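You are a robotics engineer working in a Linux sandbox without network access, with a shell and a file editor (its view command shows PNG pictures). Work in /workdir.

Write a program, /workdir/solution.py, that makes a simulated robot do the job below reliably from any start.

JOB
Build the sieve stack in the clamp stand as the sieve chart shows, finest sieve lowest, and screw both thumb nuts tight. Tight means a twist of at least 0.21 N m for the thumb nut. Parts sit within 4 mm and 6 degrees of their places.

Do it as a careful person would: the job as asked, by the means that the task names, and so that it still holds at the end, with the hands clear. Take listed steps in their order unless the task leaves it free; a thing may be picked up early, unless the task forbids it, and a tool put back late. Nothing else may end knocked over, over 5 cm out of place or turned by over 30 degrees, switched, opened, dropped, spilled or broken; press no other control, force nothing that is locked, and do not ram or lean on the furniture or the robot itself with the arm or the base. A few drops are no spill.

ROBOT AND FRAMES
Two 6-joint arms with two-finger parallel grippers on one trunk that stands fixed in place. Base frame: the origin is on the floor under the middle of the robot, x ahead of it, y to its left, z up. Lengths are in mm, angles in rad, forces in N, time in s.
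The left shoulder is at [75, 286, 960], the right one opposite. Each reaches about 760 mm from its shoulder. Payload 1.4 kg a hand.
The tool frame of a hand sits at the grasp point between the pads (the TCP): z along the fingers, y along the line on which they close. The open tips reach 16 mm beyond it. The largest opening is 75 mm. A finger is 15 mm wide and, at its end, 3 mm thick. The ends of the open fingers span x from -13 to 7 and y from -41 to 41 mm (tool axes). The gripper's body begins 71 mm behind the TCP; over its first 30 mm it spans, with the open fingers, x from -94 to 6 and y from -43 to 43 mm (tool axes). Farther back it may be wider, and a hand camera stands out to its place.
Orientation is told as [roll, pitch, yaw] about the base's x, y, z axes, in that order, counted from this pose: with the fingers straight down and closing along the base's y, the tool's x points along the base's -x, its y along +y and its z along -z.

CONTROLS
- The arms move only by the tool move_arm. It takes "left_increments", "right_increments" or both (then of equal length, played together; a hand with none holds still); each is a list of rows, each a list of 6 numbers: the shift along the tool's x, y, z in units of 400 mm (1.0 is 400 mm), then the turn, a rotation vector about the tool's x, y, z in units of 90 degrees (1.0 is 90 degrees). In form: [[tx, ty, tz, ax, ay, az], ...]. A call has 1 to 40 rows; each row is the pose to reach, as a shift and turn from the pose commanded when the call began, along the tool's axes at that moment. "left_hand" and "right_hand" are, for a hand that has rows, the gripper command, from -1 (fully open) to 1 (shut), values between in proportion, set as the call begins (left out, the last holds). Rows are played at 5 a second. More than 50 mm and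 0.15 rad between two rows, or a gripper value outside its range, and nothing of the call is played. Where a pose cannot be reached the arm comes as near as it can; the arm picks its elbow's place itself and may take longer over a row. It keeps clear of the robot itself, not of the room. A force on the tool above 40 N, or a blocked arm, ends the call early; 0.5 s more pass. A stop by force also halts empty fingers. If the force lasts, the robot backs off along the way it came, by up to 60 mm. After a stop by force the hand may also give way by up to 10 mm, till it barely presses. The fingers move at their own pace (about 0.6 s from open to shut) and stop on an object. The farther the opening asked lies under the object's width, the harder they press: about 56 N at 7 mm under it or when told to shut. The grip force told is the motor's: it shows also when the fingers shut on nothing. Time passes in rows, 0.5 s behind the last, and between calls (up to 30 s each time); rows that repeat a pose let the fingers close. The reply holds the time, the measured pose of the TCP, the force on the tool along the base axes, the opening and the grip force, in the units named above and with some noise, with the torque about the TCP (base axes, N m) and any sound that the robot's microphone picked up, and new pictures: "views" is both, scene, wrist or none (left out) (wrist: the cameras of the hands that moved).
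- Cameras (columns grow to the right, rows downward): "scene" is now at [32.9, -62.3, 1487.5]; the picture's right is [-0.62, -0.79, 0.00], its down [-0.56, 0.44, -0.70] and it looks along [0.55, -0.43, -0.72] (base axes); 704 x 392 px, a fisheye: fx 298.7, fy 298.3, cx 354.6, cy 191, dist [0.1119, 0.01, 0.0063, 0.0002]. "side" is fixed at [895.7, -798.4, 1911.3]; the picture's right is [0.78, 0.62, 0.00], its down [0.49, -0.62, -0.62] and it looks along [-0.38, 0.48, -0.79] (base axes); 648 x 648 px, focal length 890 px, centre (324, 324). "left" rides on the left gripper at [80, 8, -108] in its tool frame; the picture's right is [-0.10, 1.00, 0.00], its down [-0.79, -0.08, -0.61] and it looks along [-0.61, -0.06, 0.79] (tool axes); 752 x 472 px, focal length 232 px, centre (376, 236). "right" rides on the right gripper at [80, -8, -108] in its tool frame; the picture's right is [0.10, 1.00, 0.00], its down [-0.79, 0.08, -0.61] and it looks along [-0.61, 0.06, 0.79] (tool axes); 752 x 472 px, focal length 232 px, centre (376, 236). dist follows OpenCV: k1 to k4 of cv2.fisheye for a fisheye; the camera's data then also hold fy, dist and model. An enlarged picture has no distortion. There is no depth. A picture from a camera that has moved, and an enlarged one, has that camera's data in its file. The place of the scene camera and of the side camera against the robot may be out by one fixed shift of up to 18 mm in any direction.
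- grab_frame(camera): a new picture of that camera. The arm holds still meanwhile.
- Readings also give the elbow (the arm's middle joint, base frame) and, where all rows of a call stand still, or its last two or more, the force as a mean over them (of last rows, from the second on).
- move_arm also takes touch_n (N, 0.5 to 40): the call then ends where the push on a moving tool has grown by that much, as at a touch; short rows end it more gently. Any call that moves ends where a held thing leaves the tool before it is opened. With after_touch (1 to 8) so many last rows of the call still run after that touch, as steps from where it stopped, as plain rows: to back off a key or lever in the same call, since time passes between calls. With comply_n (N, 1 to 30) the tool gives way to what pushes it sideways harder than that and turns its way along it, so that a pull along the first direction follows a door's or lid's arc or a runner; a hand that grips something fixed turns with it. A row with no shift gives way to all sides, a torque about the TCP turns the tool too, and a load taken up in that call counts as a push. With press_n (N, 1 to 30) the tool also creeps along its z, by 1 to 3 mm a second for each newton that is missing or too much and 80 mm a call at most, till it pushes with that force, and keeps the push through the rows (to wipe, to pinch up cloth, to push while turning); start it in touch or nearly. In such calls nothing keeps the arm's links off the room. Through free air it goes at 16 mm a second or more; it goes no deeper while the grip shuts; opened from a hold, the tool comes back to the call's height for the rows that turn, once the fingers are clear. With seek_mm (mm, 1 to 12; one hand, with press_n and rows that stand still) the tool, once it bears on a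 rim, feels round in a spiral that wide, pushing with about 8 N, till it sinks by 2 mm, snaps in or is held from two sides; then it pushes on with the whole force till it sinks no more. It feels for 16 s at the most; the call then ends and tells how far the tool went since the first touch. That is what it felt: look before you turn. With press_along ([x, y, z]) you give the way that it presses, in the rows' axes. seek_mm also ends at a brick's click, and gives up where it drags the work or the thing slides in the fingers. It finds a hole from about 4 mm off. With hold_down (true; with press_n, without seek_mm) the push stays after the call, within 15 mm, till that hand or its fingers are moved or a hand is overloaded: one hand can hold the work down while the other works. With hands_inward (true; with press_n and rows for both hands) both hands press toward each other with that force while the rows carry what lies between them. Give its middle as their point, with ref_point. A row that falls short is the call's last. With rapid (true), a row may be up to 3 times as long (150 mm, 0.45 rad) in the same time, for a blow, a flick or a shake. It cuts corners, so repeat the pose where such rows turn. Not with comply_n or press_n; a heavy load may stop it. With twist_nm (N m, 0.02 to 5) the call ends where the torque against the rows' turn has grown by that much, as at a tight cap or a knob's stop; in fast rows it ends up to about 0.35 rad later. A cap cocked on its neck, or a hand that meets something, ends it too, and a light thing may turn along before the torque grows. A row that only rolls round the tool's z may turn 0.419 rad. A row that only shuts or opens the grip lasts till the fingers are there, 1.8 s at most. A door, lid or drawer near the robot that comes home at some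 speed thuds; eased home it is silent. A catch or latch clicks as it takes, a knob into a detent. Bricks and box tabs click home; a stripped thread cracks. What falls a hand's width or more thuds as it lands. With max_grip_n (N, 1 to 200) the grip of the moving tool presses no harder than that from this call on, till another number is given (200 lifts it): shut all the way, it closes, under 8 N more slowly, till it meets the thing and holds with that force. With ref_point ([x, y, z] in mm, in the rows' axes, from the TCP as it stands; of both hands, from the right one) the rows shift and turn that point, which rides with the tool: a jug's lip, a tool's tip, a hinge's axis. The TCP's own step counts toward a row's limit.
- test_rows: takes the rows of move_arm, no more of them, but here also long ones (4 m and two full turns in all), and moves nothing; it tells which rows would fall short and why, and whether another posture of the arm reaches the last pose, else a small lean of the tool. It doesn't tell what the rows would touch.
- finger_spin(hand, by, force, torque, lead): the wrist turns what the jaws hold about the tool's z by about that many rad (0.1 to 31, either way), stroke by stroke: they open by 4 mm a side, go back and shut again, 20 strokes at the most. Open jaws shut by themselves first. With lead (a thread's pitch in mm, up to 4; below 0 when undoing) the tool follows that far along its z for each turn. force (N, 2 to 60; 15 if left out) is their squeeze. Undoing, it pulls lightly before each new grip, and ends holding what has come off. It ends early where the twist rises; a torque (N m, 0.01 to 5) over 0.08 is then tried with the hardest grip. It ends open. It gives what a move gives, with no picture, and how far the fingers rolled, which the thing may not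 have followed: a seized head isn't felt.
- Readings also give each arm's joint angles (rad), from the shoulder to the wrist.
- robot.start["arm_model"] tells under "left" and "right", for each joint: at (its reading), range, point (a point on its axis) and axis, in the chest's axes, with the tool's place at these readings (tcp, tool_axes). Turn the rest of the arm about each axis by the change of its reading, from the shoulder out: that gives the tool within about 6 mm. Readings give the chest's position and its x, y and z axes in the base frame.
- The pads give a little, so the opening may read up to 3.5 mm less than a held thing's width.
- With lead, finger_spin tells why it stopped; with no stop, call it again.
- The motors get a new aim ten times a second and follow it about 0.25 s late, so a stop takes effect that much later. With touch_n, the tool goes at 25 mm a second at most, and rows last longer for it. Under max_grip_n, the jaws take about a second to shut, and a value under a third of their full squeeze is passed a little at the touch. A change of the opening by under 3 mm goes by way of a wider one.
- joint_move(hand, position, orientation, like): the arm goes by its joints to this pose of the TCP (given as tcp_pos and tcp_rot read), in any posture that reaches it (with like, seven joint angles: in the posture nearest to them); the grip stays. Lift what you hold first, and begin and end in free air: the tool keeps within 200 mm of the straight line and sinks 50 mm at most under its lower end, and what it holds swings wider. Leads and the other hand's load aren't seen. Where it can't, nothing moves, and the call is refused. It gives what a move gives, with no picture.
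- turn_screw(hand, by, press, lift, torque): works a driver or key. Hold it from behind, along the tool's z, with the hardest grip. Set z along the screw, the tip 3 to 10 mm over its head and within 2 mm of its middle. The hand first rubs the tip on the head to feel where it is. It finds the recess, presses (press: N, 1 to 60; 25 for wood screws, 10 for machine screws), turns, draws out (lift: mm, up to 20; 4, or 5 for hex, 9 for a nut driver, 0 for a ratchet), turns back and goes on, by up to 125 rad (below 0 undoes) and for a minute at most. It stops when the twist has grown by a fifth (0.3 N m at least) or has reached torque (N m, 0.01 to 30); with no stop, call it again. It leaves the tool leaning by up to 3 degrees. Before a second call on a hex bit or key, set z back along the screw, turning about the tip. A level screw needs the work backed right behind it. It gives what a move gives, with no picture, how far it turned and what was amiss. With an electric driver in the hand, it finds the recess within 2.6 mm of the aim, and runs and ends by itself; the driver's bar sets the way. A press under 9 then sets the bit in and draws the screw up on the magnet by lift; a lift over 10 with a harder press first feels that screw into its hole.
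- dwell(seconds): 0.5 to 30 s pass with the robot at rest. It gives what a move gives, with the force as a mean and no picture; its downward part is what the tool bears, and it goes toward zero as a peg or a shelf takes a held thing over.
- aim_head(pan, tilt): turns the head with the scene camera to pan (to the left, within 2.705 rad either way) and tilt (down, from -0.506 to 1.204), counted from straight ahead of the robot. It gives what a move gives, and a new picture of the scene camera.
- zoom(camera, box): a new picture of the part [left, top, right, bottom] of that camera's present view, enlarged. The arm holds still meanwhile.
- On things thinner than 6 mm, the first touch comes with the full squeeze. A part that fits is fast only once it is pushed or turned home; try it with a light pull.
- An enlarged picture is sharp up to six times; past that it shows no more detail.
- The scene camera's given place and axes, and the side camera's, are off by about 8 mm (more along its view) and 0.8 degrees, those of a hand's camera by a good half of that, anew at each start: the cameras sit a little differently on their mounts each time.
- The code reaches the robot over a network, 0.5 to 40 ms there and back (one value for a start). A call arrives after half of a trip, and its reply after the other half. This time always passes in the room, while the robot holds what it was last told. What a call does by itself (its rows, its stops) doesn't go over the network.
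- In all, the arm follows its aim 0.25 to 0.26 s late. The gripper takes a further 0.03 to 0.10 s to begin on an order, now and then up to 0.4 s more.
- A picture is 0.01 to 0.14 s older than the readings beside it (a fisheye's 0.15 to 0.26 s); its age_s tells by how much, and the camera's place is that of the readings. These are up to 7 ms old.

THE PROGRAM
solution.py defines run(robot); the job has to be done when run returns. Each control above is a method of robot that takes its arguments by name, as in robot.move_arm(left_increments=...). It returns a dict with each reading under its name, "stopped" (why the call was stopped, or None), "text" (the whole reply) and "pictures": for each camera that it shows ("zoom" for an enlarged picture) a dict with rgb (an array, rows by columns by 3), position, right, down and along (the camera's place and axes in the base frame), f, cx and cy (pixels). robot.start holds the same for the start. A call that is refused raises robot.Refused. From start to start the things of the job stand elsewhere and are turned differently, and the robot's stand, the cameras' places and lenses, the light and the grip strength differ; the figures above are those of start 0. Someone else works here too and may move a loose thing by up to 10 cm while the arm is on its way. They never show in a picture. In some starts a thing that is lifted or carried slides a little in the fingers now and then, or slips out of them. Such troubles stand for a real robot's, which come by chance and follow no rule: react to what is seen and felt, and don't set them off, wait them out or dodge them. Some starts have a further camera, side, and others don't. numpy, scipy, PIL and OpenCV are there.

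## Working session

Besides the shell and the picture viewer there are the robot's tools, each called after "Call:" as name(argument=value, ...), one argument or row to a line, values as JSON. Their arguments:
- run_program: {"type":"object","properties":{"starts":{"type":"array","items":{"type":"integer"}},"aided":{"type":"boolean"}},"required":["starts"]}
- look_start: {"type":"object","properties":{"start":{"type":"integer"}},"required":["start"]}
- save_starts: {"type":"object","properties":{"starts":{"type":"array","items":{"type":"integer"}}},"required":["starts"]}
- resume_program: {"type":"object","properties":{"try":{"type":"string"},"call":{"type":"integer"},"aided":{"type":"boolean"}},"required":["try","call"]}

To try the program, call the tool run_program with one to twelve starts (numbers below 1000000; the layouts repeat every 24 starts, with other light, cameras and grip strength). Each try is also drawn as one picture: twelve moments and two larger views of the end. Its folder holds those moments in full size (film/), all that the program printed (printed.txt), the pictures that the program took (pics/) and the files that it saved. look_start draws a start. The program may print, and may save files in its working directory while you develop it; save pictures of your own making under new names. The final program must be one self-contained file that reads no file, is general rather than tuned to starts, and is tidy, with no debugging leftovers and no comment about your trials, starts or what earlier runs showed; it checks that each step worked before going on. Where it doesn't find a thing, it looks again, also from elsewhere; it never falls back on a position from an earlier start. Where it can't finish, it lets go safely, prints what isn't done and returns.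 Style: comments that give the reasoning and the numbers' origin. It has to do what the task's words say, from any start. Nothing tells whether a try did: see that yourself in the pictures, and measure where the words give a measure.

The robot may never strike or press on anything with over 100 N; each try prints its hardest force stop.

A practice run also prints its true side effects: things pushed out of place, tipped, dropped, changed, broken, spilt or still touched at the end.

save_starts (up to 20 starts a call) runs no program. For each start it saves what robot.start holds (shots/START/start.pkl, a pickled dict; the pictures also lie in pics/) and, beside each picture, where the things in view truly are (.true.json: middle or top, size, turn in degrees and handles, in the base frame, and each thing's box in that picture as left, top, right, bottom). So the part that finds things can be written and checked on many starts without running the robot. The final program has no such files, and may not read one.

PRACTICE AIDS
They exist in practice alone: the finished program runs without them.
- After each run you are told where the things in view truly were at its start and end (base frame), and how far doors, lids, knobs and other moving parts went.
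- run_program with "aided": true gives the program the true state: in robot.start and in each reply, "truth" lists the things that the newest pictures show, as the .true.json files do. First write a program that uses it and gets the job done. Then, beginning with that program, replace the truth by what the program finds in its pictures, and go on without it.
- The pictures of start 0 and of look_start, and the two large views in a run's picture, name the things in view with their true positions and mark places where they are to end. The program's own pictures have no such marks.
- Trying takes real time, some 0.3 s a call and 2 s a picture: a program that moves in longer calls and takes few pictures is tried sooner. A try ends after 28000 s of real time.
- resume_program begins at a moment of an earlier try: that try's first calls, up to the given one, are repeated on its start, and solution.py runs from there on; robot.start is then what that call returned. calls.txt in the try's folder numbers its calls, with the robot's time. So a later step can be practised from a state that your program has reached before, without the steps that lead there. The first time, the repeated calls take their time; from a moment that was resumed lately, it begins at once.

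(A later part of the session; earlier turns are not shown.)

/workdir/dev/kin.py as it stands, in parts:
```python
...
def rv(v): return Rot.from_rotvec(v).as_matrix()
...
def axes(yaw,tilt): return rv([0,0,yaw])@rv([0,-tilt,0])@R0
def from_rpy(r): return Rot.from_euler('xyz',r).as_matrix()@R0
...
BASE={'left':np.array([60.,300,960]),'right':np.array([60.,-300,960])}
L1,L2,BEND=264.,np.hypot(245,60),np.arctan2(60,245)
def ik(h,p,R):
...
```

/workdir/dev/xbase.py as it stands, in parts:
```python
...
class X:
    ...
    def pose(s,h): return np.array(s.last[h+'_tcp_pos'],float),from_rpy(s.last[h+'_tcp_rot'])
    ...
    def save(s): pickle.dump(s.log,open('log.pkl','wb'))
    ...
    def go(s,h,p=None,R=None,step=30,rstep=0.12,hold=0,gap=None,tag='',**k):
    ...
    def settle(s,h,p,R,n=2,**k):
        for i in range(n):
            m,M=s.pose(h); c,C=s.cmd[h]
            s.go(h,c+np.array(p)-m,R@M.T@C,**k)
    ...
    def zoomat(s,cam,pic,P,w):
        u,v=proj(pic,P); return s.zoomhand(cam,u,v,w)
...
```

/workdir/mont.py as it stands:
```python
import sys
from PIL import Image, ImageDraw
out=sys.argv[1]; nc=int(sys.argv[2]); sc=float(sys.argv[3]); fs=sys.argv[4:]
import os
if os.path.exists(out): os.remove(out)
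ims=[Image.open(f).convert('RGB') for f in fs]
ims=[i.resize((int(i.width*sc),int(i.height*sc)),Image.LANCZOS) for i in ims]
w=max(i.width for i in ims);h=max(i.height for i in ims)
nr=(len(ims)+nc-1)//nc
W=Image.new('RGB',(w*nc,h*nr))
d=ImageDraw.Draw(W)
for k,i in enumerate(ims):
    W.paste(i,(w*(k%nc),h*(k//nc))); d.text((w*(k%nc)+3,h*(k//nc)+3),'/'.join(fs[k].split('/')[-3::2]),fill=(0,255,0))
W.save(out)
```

```bash
cd /workdir; cat > dev/util.py <<'E'
import sys,pickle,json,glob,os,cv2
sys.path.insert(0,'/workdir/dev')
from kin import *
from PIL import Image
def loadpic(f):
    p=json.load(open(f[:-4]+'.json'))
    for k in('position','right','down','along','dist'):
        if k in p:p[k]=np.array(p[k],float)
    p['rgb']=np.array(Image.open(f).convert('RGB')); return p
def pp(p,X):
    d=np.array(X,float)-p['position']
    return np.stack([p['cx']+p['f']*(d@p['right'])/(d@p['along']),p['cy']+p['f']*(d@p['down'])/(d@p['along'])],-1)
def tile(ims,out,nc=3):
    w=max(i.shape[1] for i in ims);h=max(i.shape[0] for i in ims);nc=min(nc,len(ims));nr=(len(ims)+nc-1)//nc
    W=np.zeros((h*nr,w*nc,3),np.uint8)
    for k,i in enumerate(ims): W[h*(k//nc):h*(k//nc)+i.shape[0],w*(k%nc):w*(k%nc)+i.shape[1]]=i if i.ndim==3 else i[...,None]
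    Image.fromarray(W).save(out)
E
cat > /tmp/g.py <<'E'
import sys;sys.path.insert(0,'dev')
from util import *
L=pickle.load(open('runs/006_start0/log.pkl','rb'))
fs=sorted(glob.glob('runs/006_start0/pics/*zoom.png'));ims=[]
for f,n,ax in zip(fs,(4,8,10),(1,0,0)):
    r=L[n][2];P=np.array(r['right_tcp_pos']);R=from_rpy(r['right_tcp_rot']);p=loadpic(f)
    im=(255*(p['rgb']/255.)**0.6).astype(np.uint8)
    for a in range(-120,121,20):
        for z in range(-240,21,20):
            u=pp(p,P+R[:,ax]*a+R[:,2]*z).astype(int)
            cv2.circle(im,tuple(u.tolist()),3 if a==0 or z==0 else 1,(255,0,0) if z%100 and a%100 or a==0 else (0,255,255),-1)
    ims.append(im)
tile(ims,'/tmp/m1.png')
E
python3 /tmp/g.py
```

```text
(no output)
```

View /tmp/m1.png

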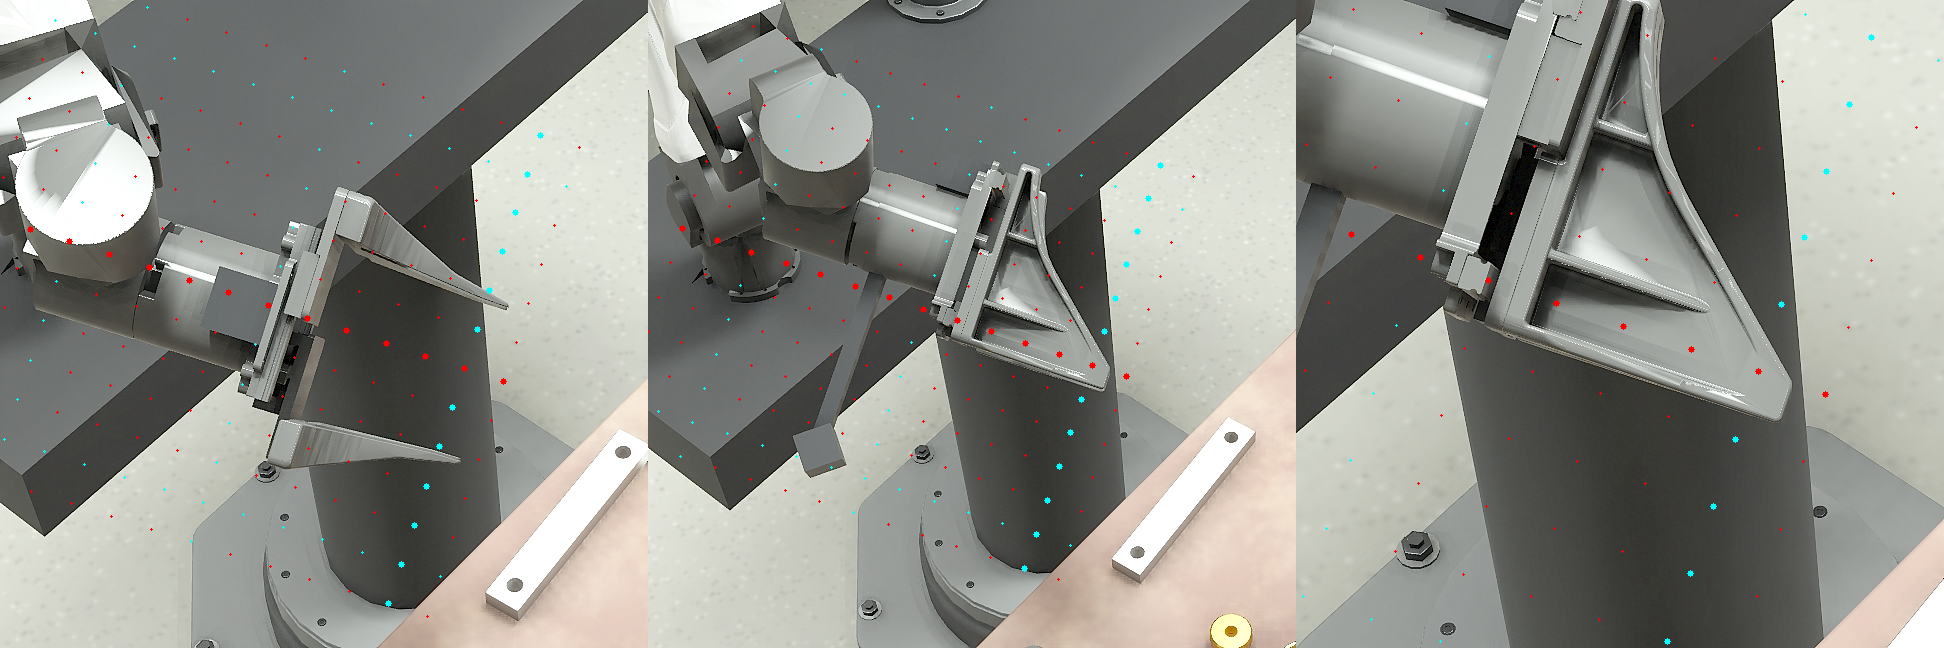

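```bash
cd /workdir; cat > dev/pnp.py <<'E'
from util import *
from scipy.optimize import least_squares
def pts(t):
    c=np.array(t['centre']);s=t['size'];a=np.linspace(0,2*np.pi,90)
    ring=lambda r,z:np.c_[r*np.cos(a),r*np.sin(a),z+0*a]
    if t['name'] in('test sieve','sieve pan'): return c+np.r_[ring(29,14.5),ring(29,-10),ring(24,-15)]
    if t['name'] in('spacer sleeve','thumb nut'): return c+np.r_[ring(s[0]/2,s[2]/2),ring(s[0]/2,-s[2]/2+(3 if s[0]>22 else 0))]
def solve(p,truth,W=752,H=472):
    C=np.c_[p['right'],p['down'],p['along']];o=p['position']
    T=[(pts(t),np.array(t['box'],float)) for t in truth if pts(t) is not None and t.get('box')]
    def res(v):
        Cc=rv(v[3:])@C;out=[]
        for X,b in T:
            d=(X-o-v[:3])@Cc
            if d[:,2].min()<10: continue
            u=d[:,:2]/d[:,2:]*p['f']+[p['cx'],p['cy']]
            e=np.r_[u.min(0),u.max(0)]-b
            out.append(e*np.array([b[0]>1,b[1]>1,b[2]<W-2,b[3]<H-2]))
        return np.concatenate(out)
    v=np.zeros(6)
    for fs in(8,3,1): v=least_squares(res,v,loss='cauchy',f_scale=fs,x_scale=[1,1,1,.01,.01,.01]).x
    return v,res(v)
if __name__=='__main__':
    L=pickle.load(open(sys.argv[1]+'/log.pkl','rb'))
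    for n,(name,k,r,t) in enumerate(L):
        for h in BASE:
            if h in r.get('pictures',{}):
                if n<8: print(r['truth'][0])
                p=r['pictures'][h]
                tr=[dict(t,box=t['box'][h] if isinstance(t.get('box'),dict) else t.get('box')) for t in r['truth']]
                v,e=solve(p,tr)
                P=np.array(r[h+'_tcp_pos']);R=from_rpy(r[h+'_tcp_rot'])
                print(n,h,ik(h,P,R)[0],'cam',v[:3],'tcp',rv(v[3:])@(P-p['position'])+p['position']+v[:3]-P,'rot(tool)',R.T@v[3:]/D,np.round(np.median(abs(e[e!=0])),2),(e!=0).sum())
E
python3 dev/pnp.py runs/005_start0
cat > /tmp/g.py <<'E'
import sys;sys.path.insert(0,'dev')
from util import *
p=loadpic('runs/004_start0/pics/010_zoom.png')
def rect(p,c,z,w,h,s):
    g=np.stack(np.meshgrid(np.arange(-w*s,w*s)/s,np.arange(-h*s,h*s)/s),-1)
    X=np.stack([c[0]-g[...,1],c[1]-g[...,0],z+0*g[...,0]],-1)
    u=pp(p,X).astype(np.float32)-.5
    return cv2.remap(p['rgb'],u[...,0],u[...,1],cv2.INTER_CUBIC)
tile([rect(p,(565,-140),787,95,55,5),rect(loadpic('runs/004_start0/pics/012_zoom.png'),(396,-223),787,95,35,5)],'/tmp/m1.png',1)
E
python3 /tmp/g.py
```

```text
{'name': 'sieve pan', 'centre': [571.0, 13.0, 790.0], 'size': [58.0, 58.0, 30.0], 'yaw': -97.0, 'tilt': 0, 'foot_top_z': [775.0, 805.0]}Traceback (most recent call last):
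  File "/workdir/dev/pnp.py", line 31, in <module>
    v,e=solve(p,tr)
        ~~~~~^^^^^^
  File "/workdir/dev/pnp.py", line 10, in solve
    T=[(pts(t),np.array(t['box'],float)) for t in truth if pts(t) is not None and t.get('box')]
                                                           ~~~^^^
  File "/workdir/dev/pnp.py", line 4, in pts
    c=np.array(t['centre']);s=t['size'];a=np.linspace(0,2*np.pi,90)
                              ~^^^^^^^^
KeyError: 'size'
```

View /tmp/m1.png

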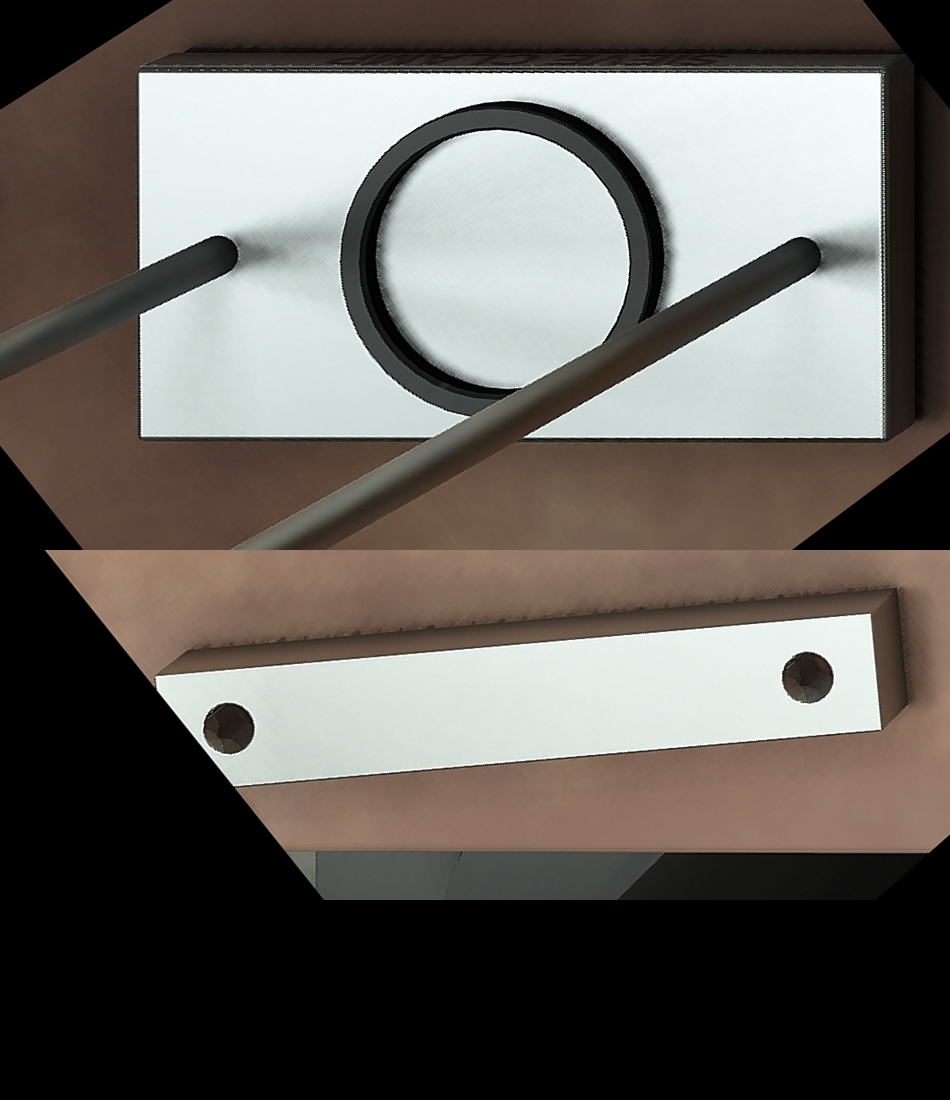

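```bash
cd /workdir; cat >> dev/kin.py <<'E'
def fk(h,q):
    e=np.array([np.cos(q[0]),np.sin(q[0]),0]); n=np.array([-e[1],e[0],0]); Z=np.array([0,0,1.])
    d=lambda a:np.sin(a)*e+np.cos(a)*Z
    u=d(q[1]+q[2]+q[3]); W=BASE[h]+20*e+L1*d(q[1])+L2*d(q[1]+q[2]-BEND)+73.95*u
    z=np.cos(q[4])*u+np.sin(q[4])*n; x=rv(z*q[5])@np.cross(n,u)
    return W+166.4*z+44*x,np.c_[x,np.cross(z,x),z]
E
cat > dev/e3.py <<'E'
def main(x):
    sd=x.r.start['pictures']['side']
    h='left'
    x.go(h,[520,80,950],axes(-10*D,55*D),hold=8)
    q0=ik(h,*x.cmd[h])[0]
    x.show=lambda *a:None
    def st(q,hold=2):
        x.go(h,*fk(h,q),hold=hold); return (ik(h,*x.pose(h))[0]-q0)*1000
    for j,s in enumerate((1.5,3,4,6,6)):
        seq=[1,2,3,4,5,6,6,5,4,3,2,1,0,-1,-2,-2,-1,0]
        out=np.array([st(q0+np.eye(6)[j]*s*k/1000) for k in seq])
        print('J',j+1,'cmd',' '.join(f'{s*k:5.1f}' for k in seq))
        for i in range(6):
            if i==j or np.ptp(out[:,i])>2.5: print('    m',i+1,' '.join(f'{v:5.1f}' for v in out[:,i]))
    x.go(h,[280,450,1000],axes(0,20*D))
    del x.show
    h='right'
    for name,P,yaw in (('nut',[491,-290,794],0),('sleeve',[403,-387,794],0),('lid',[449,-494,802],-20),('bar',[396,-223,794],95),('sieve',[468,-374,796],-10)):
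        P=np.array(P,float); R=axes(yaw*D,0)
        x.go(h,P+[0,0,150],R,gap=75); x.go(h,P+[0,0,30],hold=3); x.settle(h,P+[0,0,20],R,1,hold=2); x.settle(h,P+[0,0,8],R,1,hold=2);x.settle(h,P,R,1,hold=2)
        c=x.cmd[h]
        x.go(h,gap=0,hold=5,tag=name); x.go(h,c[0]+[0,0,150])
        Q=np.array([480,-400,1050.]); v=Q-sd['position']; v/=np.linalg.norm(v)
        z=np.array([1,0.0,0.]); z-=v*(z@v); z/=np.linalg.norm(z)
        Rv=np.c_[v,np.cross(z,v),z]
        x.go(h,Q,Rv,hold=5); x.zoomat('side',sd,Q,108)
        Rv=axes(-40*D,110*D)
        x.go(h,Q,Rv,hold=5); r=x.zoomat('side',sd,Q,108 if name!='bar' else 140)
        print([t for t in r.get('truth',[]) if t['centre'][2]>950])
        x.go(h,c[0]+[0,0,150],c[1]);x.go(h,c[0]+[0,0,20]); x.go(h,c[0],step=5,hold=2); x.go(h,gap=75,hold=4); x.go(h,c[0]+[0,0,150])
E
cat dev/kin.py dev/xbase.py dev/e3.py > solution.py
```

```text
(no output)
```

Call:
run_program(
  starts=[0],
  aided=true,
)

```text
start 0: the program ran to its end; ended at 258 s after 172 calls; force stops 0; side effects: none; picture: runs/007_start0/film.png
truly, at the start (base frame, mm): sieve pan middle [571.0, 13.0, 790.0], turned -97.0 degrees; test sieve middle [424.0, 1.0, 790.0], turned -14.0 degrees; test sieve middle [468.0, -374.0, 790.0], turned -65.0 degrees; test sieve middle [527.0, 103.0, 790.0], turned -38.0 degrees; test sieve middle [457.0, -93.0, 790.0], turned -123.0 degrees; test sieve middle [560.0, -290.0, 790.0], turned -87.0 degrees; test sieve middle [417.0, 94.0, 790.0], turned -76.0 degrees; sieve lid middle [449.0, -494.0, 786.0], turned 25.0 degrees; clamp bar middle [396.0, -223.0, 781.0], turned -85.0 degrees; spacer sleeve middle [403.0, -387.0, 783.0], turned -10.0 degrees; spacer sleeve middle [494.0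, -4.0, 783.0], turned -66.0 degrees; thumb nut middle [491.0, -290.0, 782.0], turned -104.0 degrees; thumb nut middle [598.0, -370.0, 782.0], turned -17.0 degrees; clamp stand middle [565.0, -140.0, 898.0], turned -90.0 degrees
truly, at the end (base frame, mm): sieve pan middle [571.0, 13.0, 790.0], turned -97.0 degrees; test sieve middle [424.0, 1.0, 790.0], turned -14.0 degrees; test sieve middle [523.0, -391.0, 790.0], turned -54.0 degrees; test sieve middle [527.0, 103.0, 790.0], turned -38.0 degrees; test sieve middle [457.0, -93.0, 790.0], turned -123.0 degrees; test sieve middle [560.0, -290.0, 790.0], turned -87.0 degrees; test sieve middle [417.0, 94.0, 790.0], turned -76.0 degrees; sieve lid middle [445.0, -483.0, 786.0], turned 29.0 degrees; clamp bar middle [379.0, -217.0, 781.0], turned -85.0 degrees; spacer sleeve middle [399.0, -389.0, 783.0], turned -9.0 degrees; spacer sleeve middle [494.0, -4.0, 783.0], turned -66.0 degrees; thumb nut middle [476.0, -283.0, 782.0], turned -101.0 degrees; thumb nut middle [598.0, -370.0, 782.0], turned -17.0 degrees; sieve chart middle [695.0, -256.0, 803.0], turned -89.0 degrees; clamp stand middle [565.0, -140.0, 898.0], turned -90.0 degrees; soil probe middle [760.0, -400.0, 785.0], turned 0.0 degrees
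truly, parts that move: low spot switch turns from -18 (shut) to 18 (open) degrees: 18 at the start, 18 to 18 on the way, 18 at the end; high spot switch turns from -18 (shut) to 18 (open) degrees: 18 at the start, 18 to 18 on the way, 18 at the end; light bar switch turns from -18 (shut) to 18 (open) degrees: 18 at the start, 18 to 18 on the way, 18 at the end
0.04, 0.03, -0.04] g 23.4 56.2  
153  t222.5 p [ 374.9 -220.5  821.8] e [-93.   43.1  -4.1] er [ 6.44  4.26 14.61] F [-0.2, 0.1, -1.0] T [0.01, 0.04, 0.03] g 23.4 56.1  
154  t224.4 p [ 378.3 -218.4  801.8] e [-89.6  45.2  -4.1] er [ 6.64  3.4  14.51] F [-0.1, -0.4, 0.9] T [0.02, 0.03, 0.06] g 23.4 55.9  
155  t226.3 p [ 378.  -219.   801.4] e [-89.9  44.6  -4.5] er [ 6.64  3.33 14.34] F [0.9, 0.0, 1.1] T [0.03, 0.08, 0.02] g 75.3 0.1  
156  t227.9 p [ 394.7 -231.1  946.5] e [-73.2  32.5  -9.4] er [ 6.62  2.03 13.84] F [-1.2, -0.5, -0.7] T [0.05, -0.05, 0.0] g 75.3 0.2  
157  t231.2 p [ 416.3 -342.9  927.4] e [-51.7  31.1 -18.6] er [ 5.45  2.79 15.75] F [-3.4, 0.0, -1.3] T [-0.01, -0.01, -0.01] g 75.3 0.1  
158  t233.1 p [ 407.1 -329.7  810.4] e [-60.9  44.3 -15.6] er [ 5.66  3.26 14.92] F [1.1, -0.2, 0.9] T [0.0, 0.05, 0.06] g 75.3 0.0  
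159  t234.6 p [ 481.3 -355.1  806.3] e [-47.6  63.2 -25.3] er [ 6.44  2.47 14.78] F [-3.6, -0.2, -0.1] T [0.04, -0.04, 0.05] g 75.3 0.1  
160  t235.8 p [ 468.5 -375.1  800. ] e [-47.1  62.1 -29.3] er [ 6.87  3.6  13.61] F [3.0, -0.2, -0.7] T [0.03, 0.02, -0.02] g 75.3 0.1  
161  t236.9 p [ 467.6 -374.5  795.4] e [-47.5  61.6 -29.9] er [ 6.61  3.86 13.8 ] F [3.7, -1.5, -0.9] T [0.01, 0.01, 0.0] g 75.3 0.1  
162 sieve t239.0 p [ 468.2 -374.5  795.8] e [-46.9  61.6 -29.5] er [ 6.39  3.57 13.93] F [2.4, -0.7, -1.2] T [0.01, 0.01, 0.0] g 0.1 38.6  
163  t240.5 p [ 483.7 -392.1  944.9] e [-31.4  44.  -30.4] er [ 5.57  1.24 14.03] F [-4.2, 1.8, -1.8] T [0.0, -0.04, 0.01] g 0.1 39.3  
164  t244.0 p [ 440.6 -372.7 1024.8] e [-39.4  27.3 -25.2] er [ 5.8   4.03 14.01] F [2.1, -1.2, 0.9] T [-0.03, 0.07, -0.03] g 0.1 38.7  
166  t247.8 p [ 441.4 -371.4 1024.8] e [-38.6  28.6 -25.2] er [ 6.4   3.58 14.79] F [-0.1, 0.7, 3.0] T [0.0, 0.02, -0.02] g 0.1 39.6  
[]
168  t251.7 p [ 480.8 -391.5  946.5] e [-34.3  44.6 -28.8] er [ 5.22  2.06 13.8 ] F [-2.7, 0.4, 0.1] T [-0.03, -0.05, -0.04] g 0.1 39.3  
169  t253.2 p [ 465.2 -378.2  821.1] e [-49.9  57.9 -24.2] er [ 5.94  4.16 14.57] F [-0.4, 0.5, 1.0] T [-0.01, 0.05, -0.01] g 0.1 39.0  
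170  t255.0 p [ 467.8 -377.2  800.5] e [-47.3  58.9 -24.8] er [ 5.66  3.22 14.5 ] F [-0.7, -0.1, 1.1] T [-0.03, 0.02, -0.01] g 0.1 39.3  
171  t256.9 p [ 469.3 -376.9  799.4] e [-45.8  59.2 -25.9] er [ 5.82  3.17 14.62] F [-2.9, -0.1, 0.9] T [-0.02, -0.02, 0.0] g 74.8 0.1  
172  t258.4 p [ 483.6 -392.5  943.6] e [-31.5  43.6 -31.7] er [ 5.22  1.47 14.  ] F [-2.8, 1.1, -0.2] T [0.01, -0.02, -0.02] g 74.8 0.0
```

```bash
cd /workdir; sed 's/ F \[.*\] g/ g/' runs/007_start0/printed.txt | cut -c1-150 | head -38; cd runs/007_start0/pics; python3 /workdir/mont.py /tmp/m1.png 4 0.7 $(ls *zoom.png | head -8)
```

```text
1  t4.0 p [519.   81.2 949.5] e [-1.   1.2 -0.5] er [-0.03  0.81  0.14] g 75.1 0.1  
J 1 cmd   1.5   3.0   4.5   6.0   7.5   9.0   9.0   7.5   6.0   4.5   3.0   1.5   0.0  -1.5  -3.0  -3.0  -1.5   0.0
    m 1   1.8   3.4   4.3   5.3   6.5   8.3   8.5   8.5   5.9   5.4   2.8   0.2  -0.3  -2.8  -3.2  -3.2  -4.6  -3.8
    m 2   0.3   0.5  -0.1   1.4   0.0  -0.4  -0.4  -0.4  -0.1  -0.3   0.3   0.3  -0.0  -1.4   0.3   0.2   0.6   0.7
    m 3  -6.5  -7.1  -6.8  -7.9  -1.2   1.2   1.7   1.7   0.4  -0.2   1.5  -0.6   1.1   5.0   2.5   2.2   2.3   2.4
    m 4  17.0  17.1  17.6  17.0   9.5   5.5   5.0   5.0   6.1   7.0   4.8   7.0   5.3   3.1   6.1   6.4   4.2   4.1
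    m 5  -3.7  -5.0  -4.1  -4.9  -5.4  -4.9  -5.0  -5.0  -4.6  -4.1  -3.7  -3.2  -4.4  -2.8  -2.9  -2.9  -1.4  -0.5
    m 6  -6.9  -5.9  -6.6  -6.0  -4.7  -4.2  -4.1  -4.1  -4.4  -4.8  -5.1  -5.5  -4.5  -4.4  -5.2  -5.2  -5.5  -6.3
J 2 cmd   3.0   6.0   9.0  12.0  15.0  18.0  18.0  15.0  12.0   9.0   6.0   3.0   0.0  -3.0  -6.0  -6.0  -3.0   0.0
    m 1  -2.5  -2.8   0.4   0.2   1.7   0.4   0.4  -0.8  -1.7   0.1  -1.8  -2.0  -1.8  -2.9  -2.3  -2.3  -0.6   0.1
    m 2   1.9   2.4   3.4   7.2   9.2  15.1  14.9  14.4  13.6  12.7  11.7   8.3   6.3   2.9   0.7   0.4   0.3   1.2
    m 3   1.6   2.8   5.8   5.4   5.3  -3.1  -3.3  -6.4   0.7   0.3   0.3   2.1   0.7  -2.0  -0.7  -1.2  -0.2   0.5
    m 4   3.5   1.6  -0.3  -1.6  -0.6   0.1   0.5   4.3   2.0   3.2   0.2  -0.3   1.9   5.1   3.5   4.3   3.4   3.8
    m 5  -1.5  -2.9  -2.6  -2.5  -4.4  -2.8  -2.8  -1.9  -3.1  -3.7  -2.5  -2.0  -3.1  -1.0  -3.0  -3.0  -2.8  -3.4
J 3 cmd   4.0   8.0  12.0  16.0  20.0  24.0  24.0  20.0  16.0  12.0   8.0   4.0   0.0  -4.0  -8.0  -8.0  -4.0   0.0
    m 1  -0.1   0.6   1.4   1.6  -1.2  -0.8  -0.8  -0.8   2.4   2.3   0.2  -0.1   2.2   1.9  -1.9  -2.0  -0.0   0.7
    m 3   2.7  11.6  12.4  24.0  22.6  26.4  26.4  20.4  21.4  16.3  15.2  10.0   1.2  -3.4  -7.5  -8.4  -2.5  -1.9
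    m 4   3.4   0.5   3.7   1.7  -1.5   0.2   0.2   2.1   0.2   0.8  -0.9  -0.7  -1.4  -1.7  -1.3  -0.7  -2.8  -1.5
    m 5  -1.8  -3.7  -3.2  -2.7  -2.7  -3.7  -3.7  -3.5  -4.6  -5.9  -3.3  -3.4  -3.7  -3.9  -1.9  -1.8  -4.7  -3.0
    m 6  -5.2  -3.8  -4.6  -5.3  -3.5  -3.4  -3.4  -3.7  -4.2  -3.3  -3.5  -3.4  -3.4  -3.5  -3.7  -3.8  -2.3  -3.7
J 4 cmd   6.0  12.0  18.0  24.0  30.0  36.0  36.0  30.0  24.0  18.0  12.0   6.0   0.0  -6.0 -12.0 -12.0  -6.0   0.0
    m 1   1.0   1.0   1.0   0.3   0.5  -0.5  -0.3   0.8  -2.1  -0.9  -1.4  -1.8  -0.3  -2.3  -0.9  -1.1  -1.3   0.3
    m 3   1.4   1.2   1.5   2.4   1.0   2.1   1.4  -5.8  -2.2  -1.9  -2.1  -3.1  -1.0  -2.7   0.7   3.0   4.4   0.9
    m 4  -0.1   0.2   4.4   9.8  17.7  25.0  25.4  31.5  31.0  30.0  20.7  20.6  10.1  11.3   0.1  -3.3  -4.4  -3.5
    m 5  -3.8  -3.8  -5.3  -3.4  -4.3  -2.4  -2.5  -3.4  -1.9  -2.9  -3.2  -2.1  -1.5  -2.5  -3.7  -3.1  -1.3  -4.5
J 5 cmd   6.0  12.0  18.0  24.0  30.0  36.0  36.0  30.0  24.0  18.0  12.0   6.0   0.0  -6.0 -12.0 -12.0  -6.0   0.0
    m 1  -2.8   0.3  -0.5   1.4   2.1   2.1   1.5  -1.1  -0.8  -1.4  -0.3  -0.2  -0.2   0.6  -1.9  -1.9   0.5   2.2
    m 3   0.3  -1.4  -0.3  -1.0  -0.5   0.1  -0.8  -1.9  -2.7  -3.3   3.3   1.9   1.8   2.1   3.0   3.0   0.9   0.8
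    m 4  -5.0  -2.5  -2.6  -2.9  -3.6  -4.7  -3.1  -2.6  -2.4  -1.5  -0.3  -2.9  -2.6  -1.8  -2.4  -2.4  -0.9  -0.8
    m 5   2.9   0.9   6.7   8.7  15.0  20.4  23.2  25.6  25.4  25.8  18.6  15.8  10.8  -2.0  -0.9  -0.9  -2.0  -1.7
93  t111.4 p [ 484.8 -294.4  946.3] e [-6.2 -4.4  2.3] er [ 0.29 -1.09  0.63] g 75.1 0.0  
94  t113.3 p [ 482.5 -294.1  827.9] e [-8.5 -4.1  3.9] er [ 0.29 -0.23  0.29] g 75.1 0.1  
95  t114.4 p [ 489.3 -290.   813.2] e [-10.2  -4.1   3.1] er [ 0.34 -0.11  0.52] g 75.1 0.1  
96  t115.5 p [ 492.3 -289.8  803.1] e [-8.9 -3.9  4.2] er [ 0.46 -0.29  0.52] g 75.1 0.0  
97  t116.7 p [ 491.6 -290.   793.4] e [-8.3 -3.9  3.6] er [ 0.46 -0.06  0.46] g 75.1 0.0  
98 nut t118.8 p [ 491.7 -290.3  793.4] e [-8.2 -4.2  3.6] er [ 0.29 -0.29  0.23] g 26.4 55.9  
99  t120.3 p [ 496.1 -290.4  936.3] e [-3.8 -4.3 -3.5] er [ 0.33 -2.29  0.24] g 26.4 56.4  
100  t124.0 p [ 468.3 -406.8 1042. ] e [-11.7  -6.8  -8. ] er [-0.1   0.69 -0.53] g 26.4 55.7  
```

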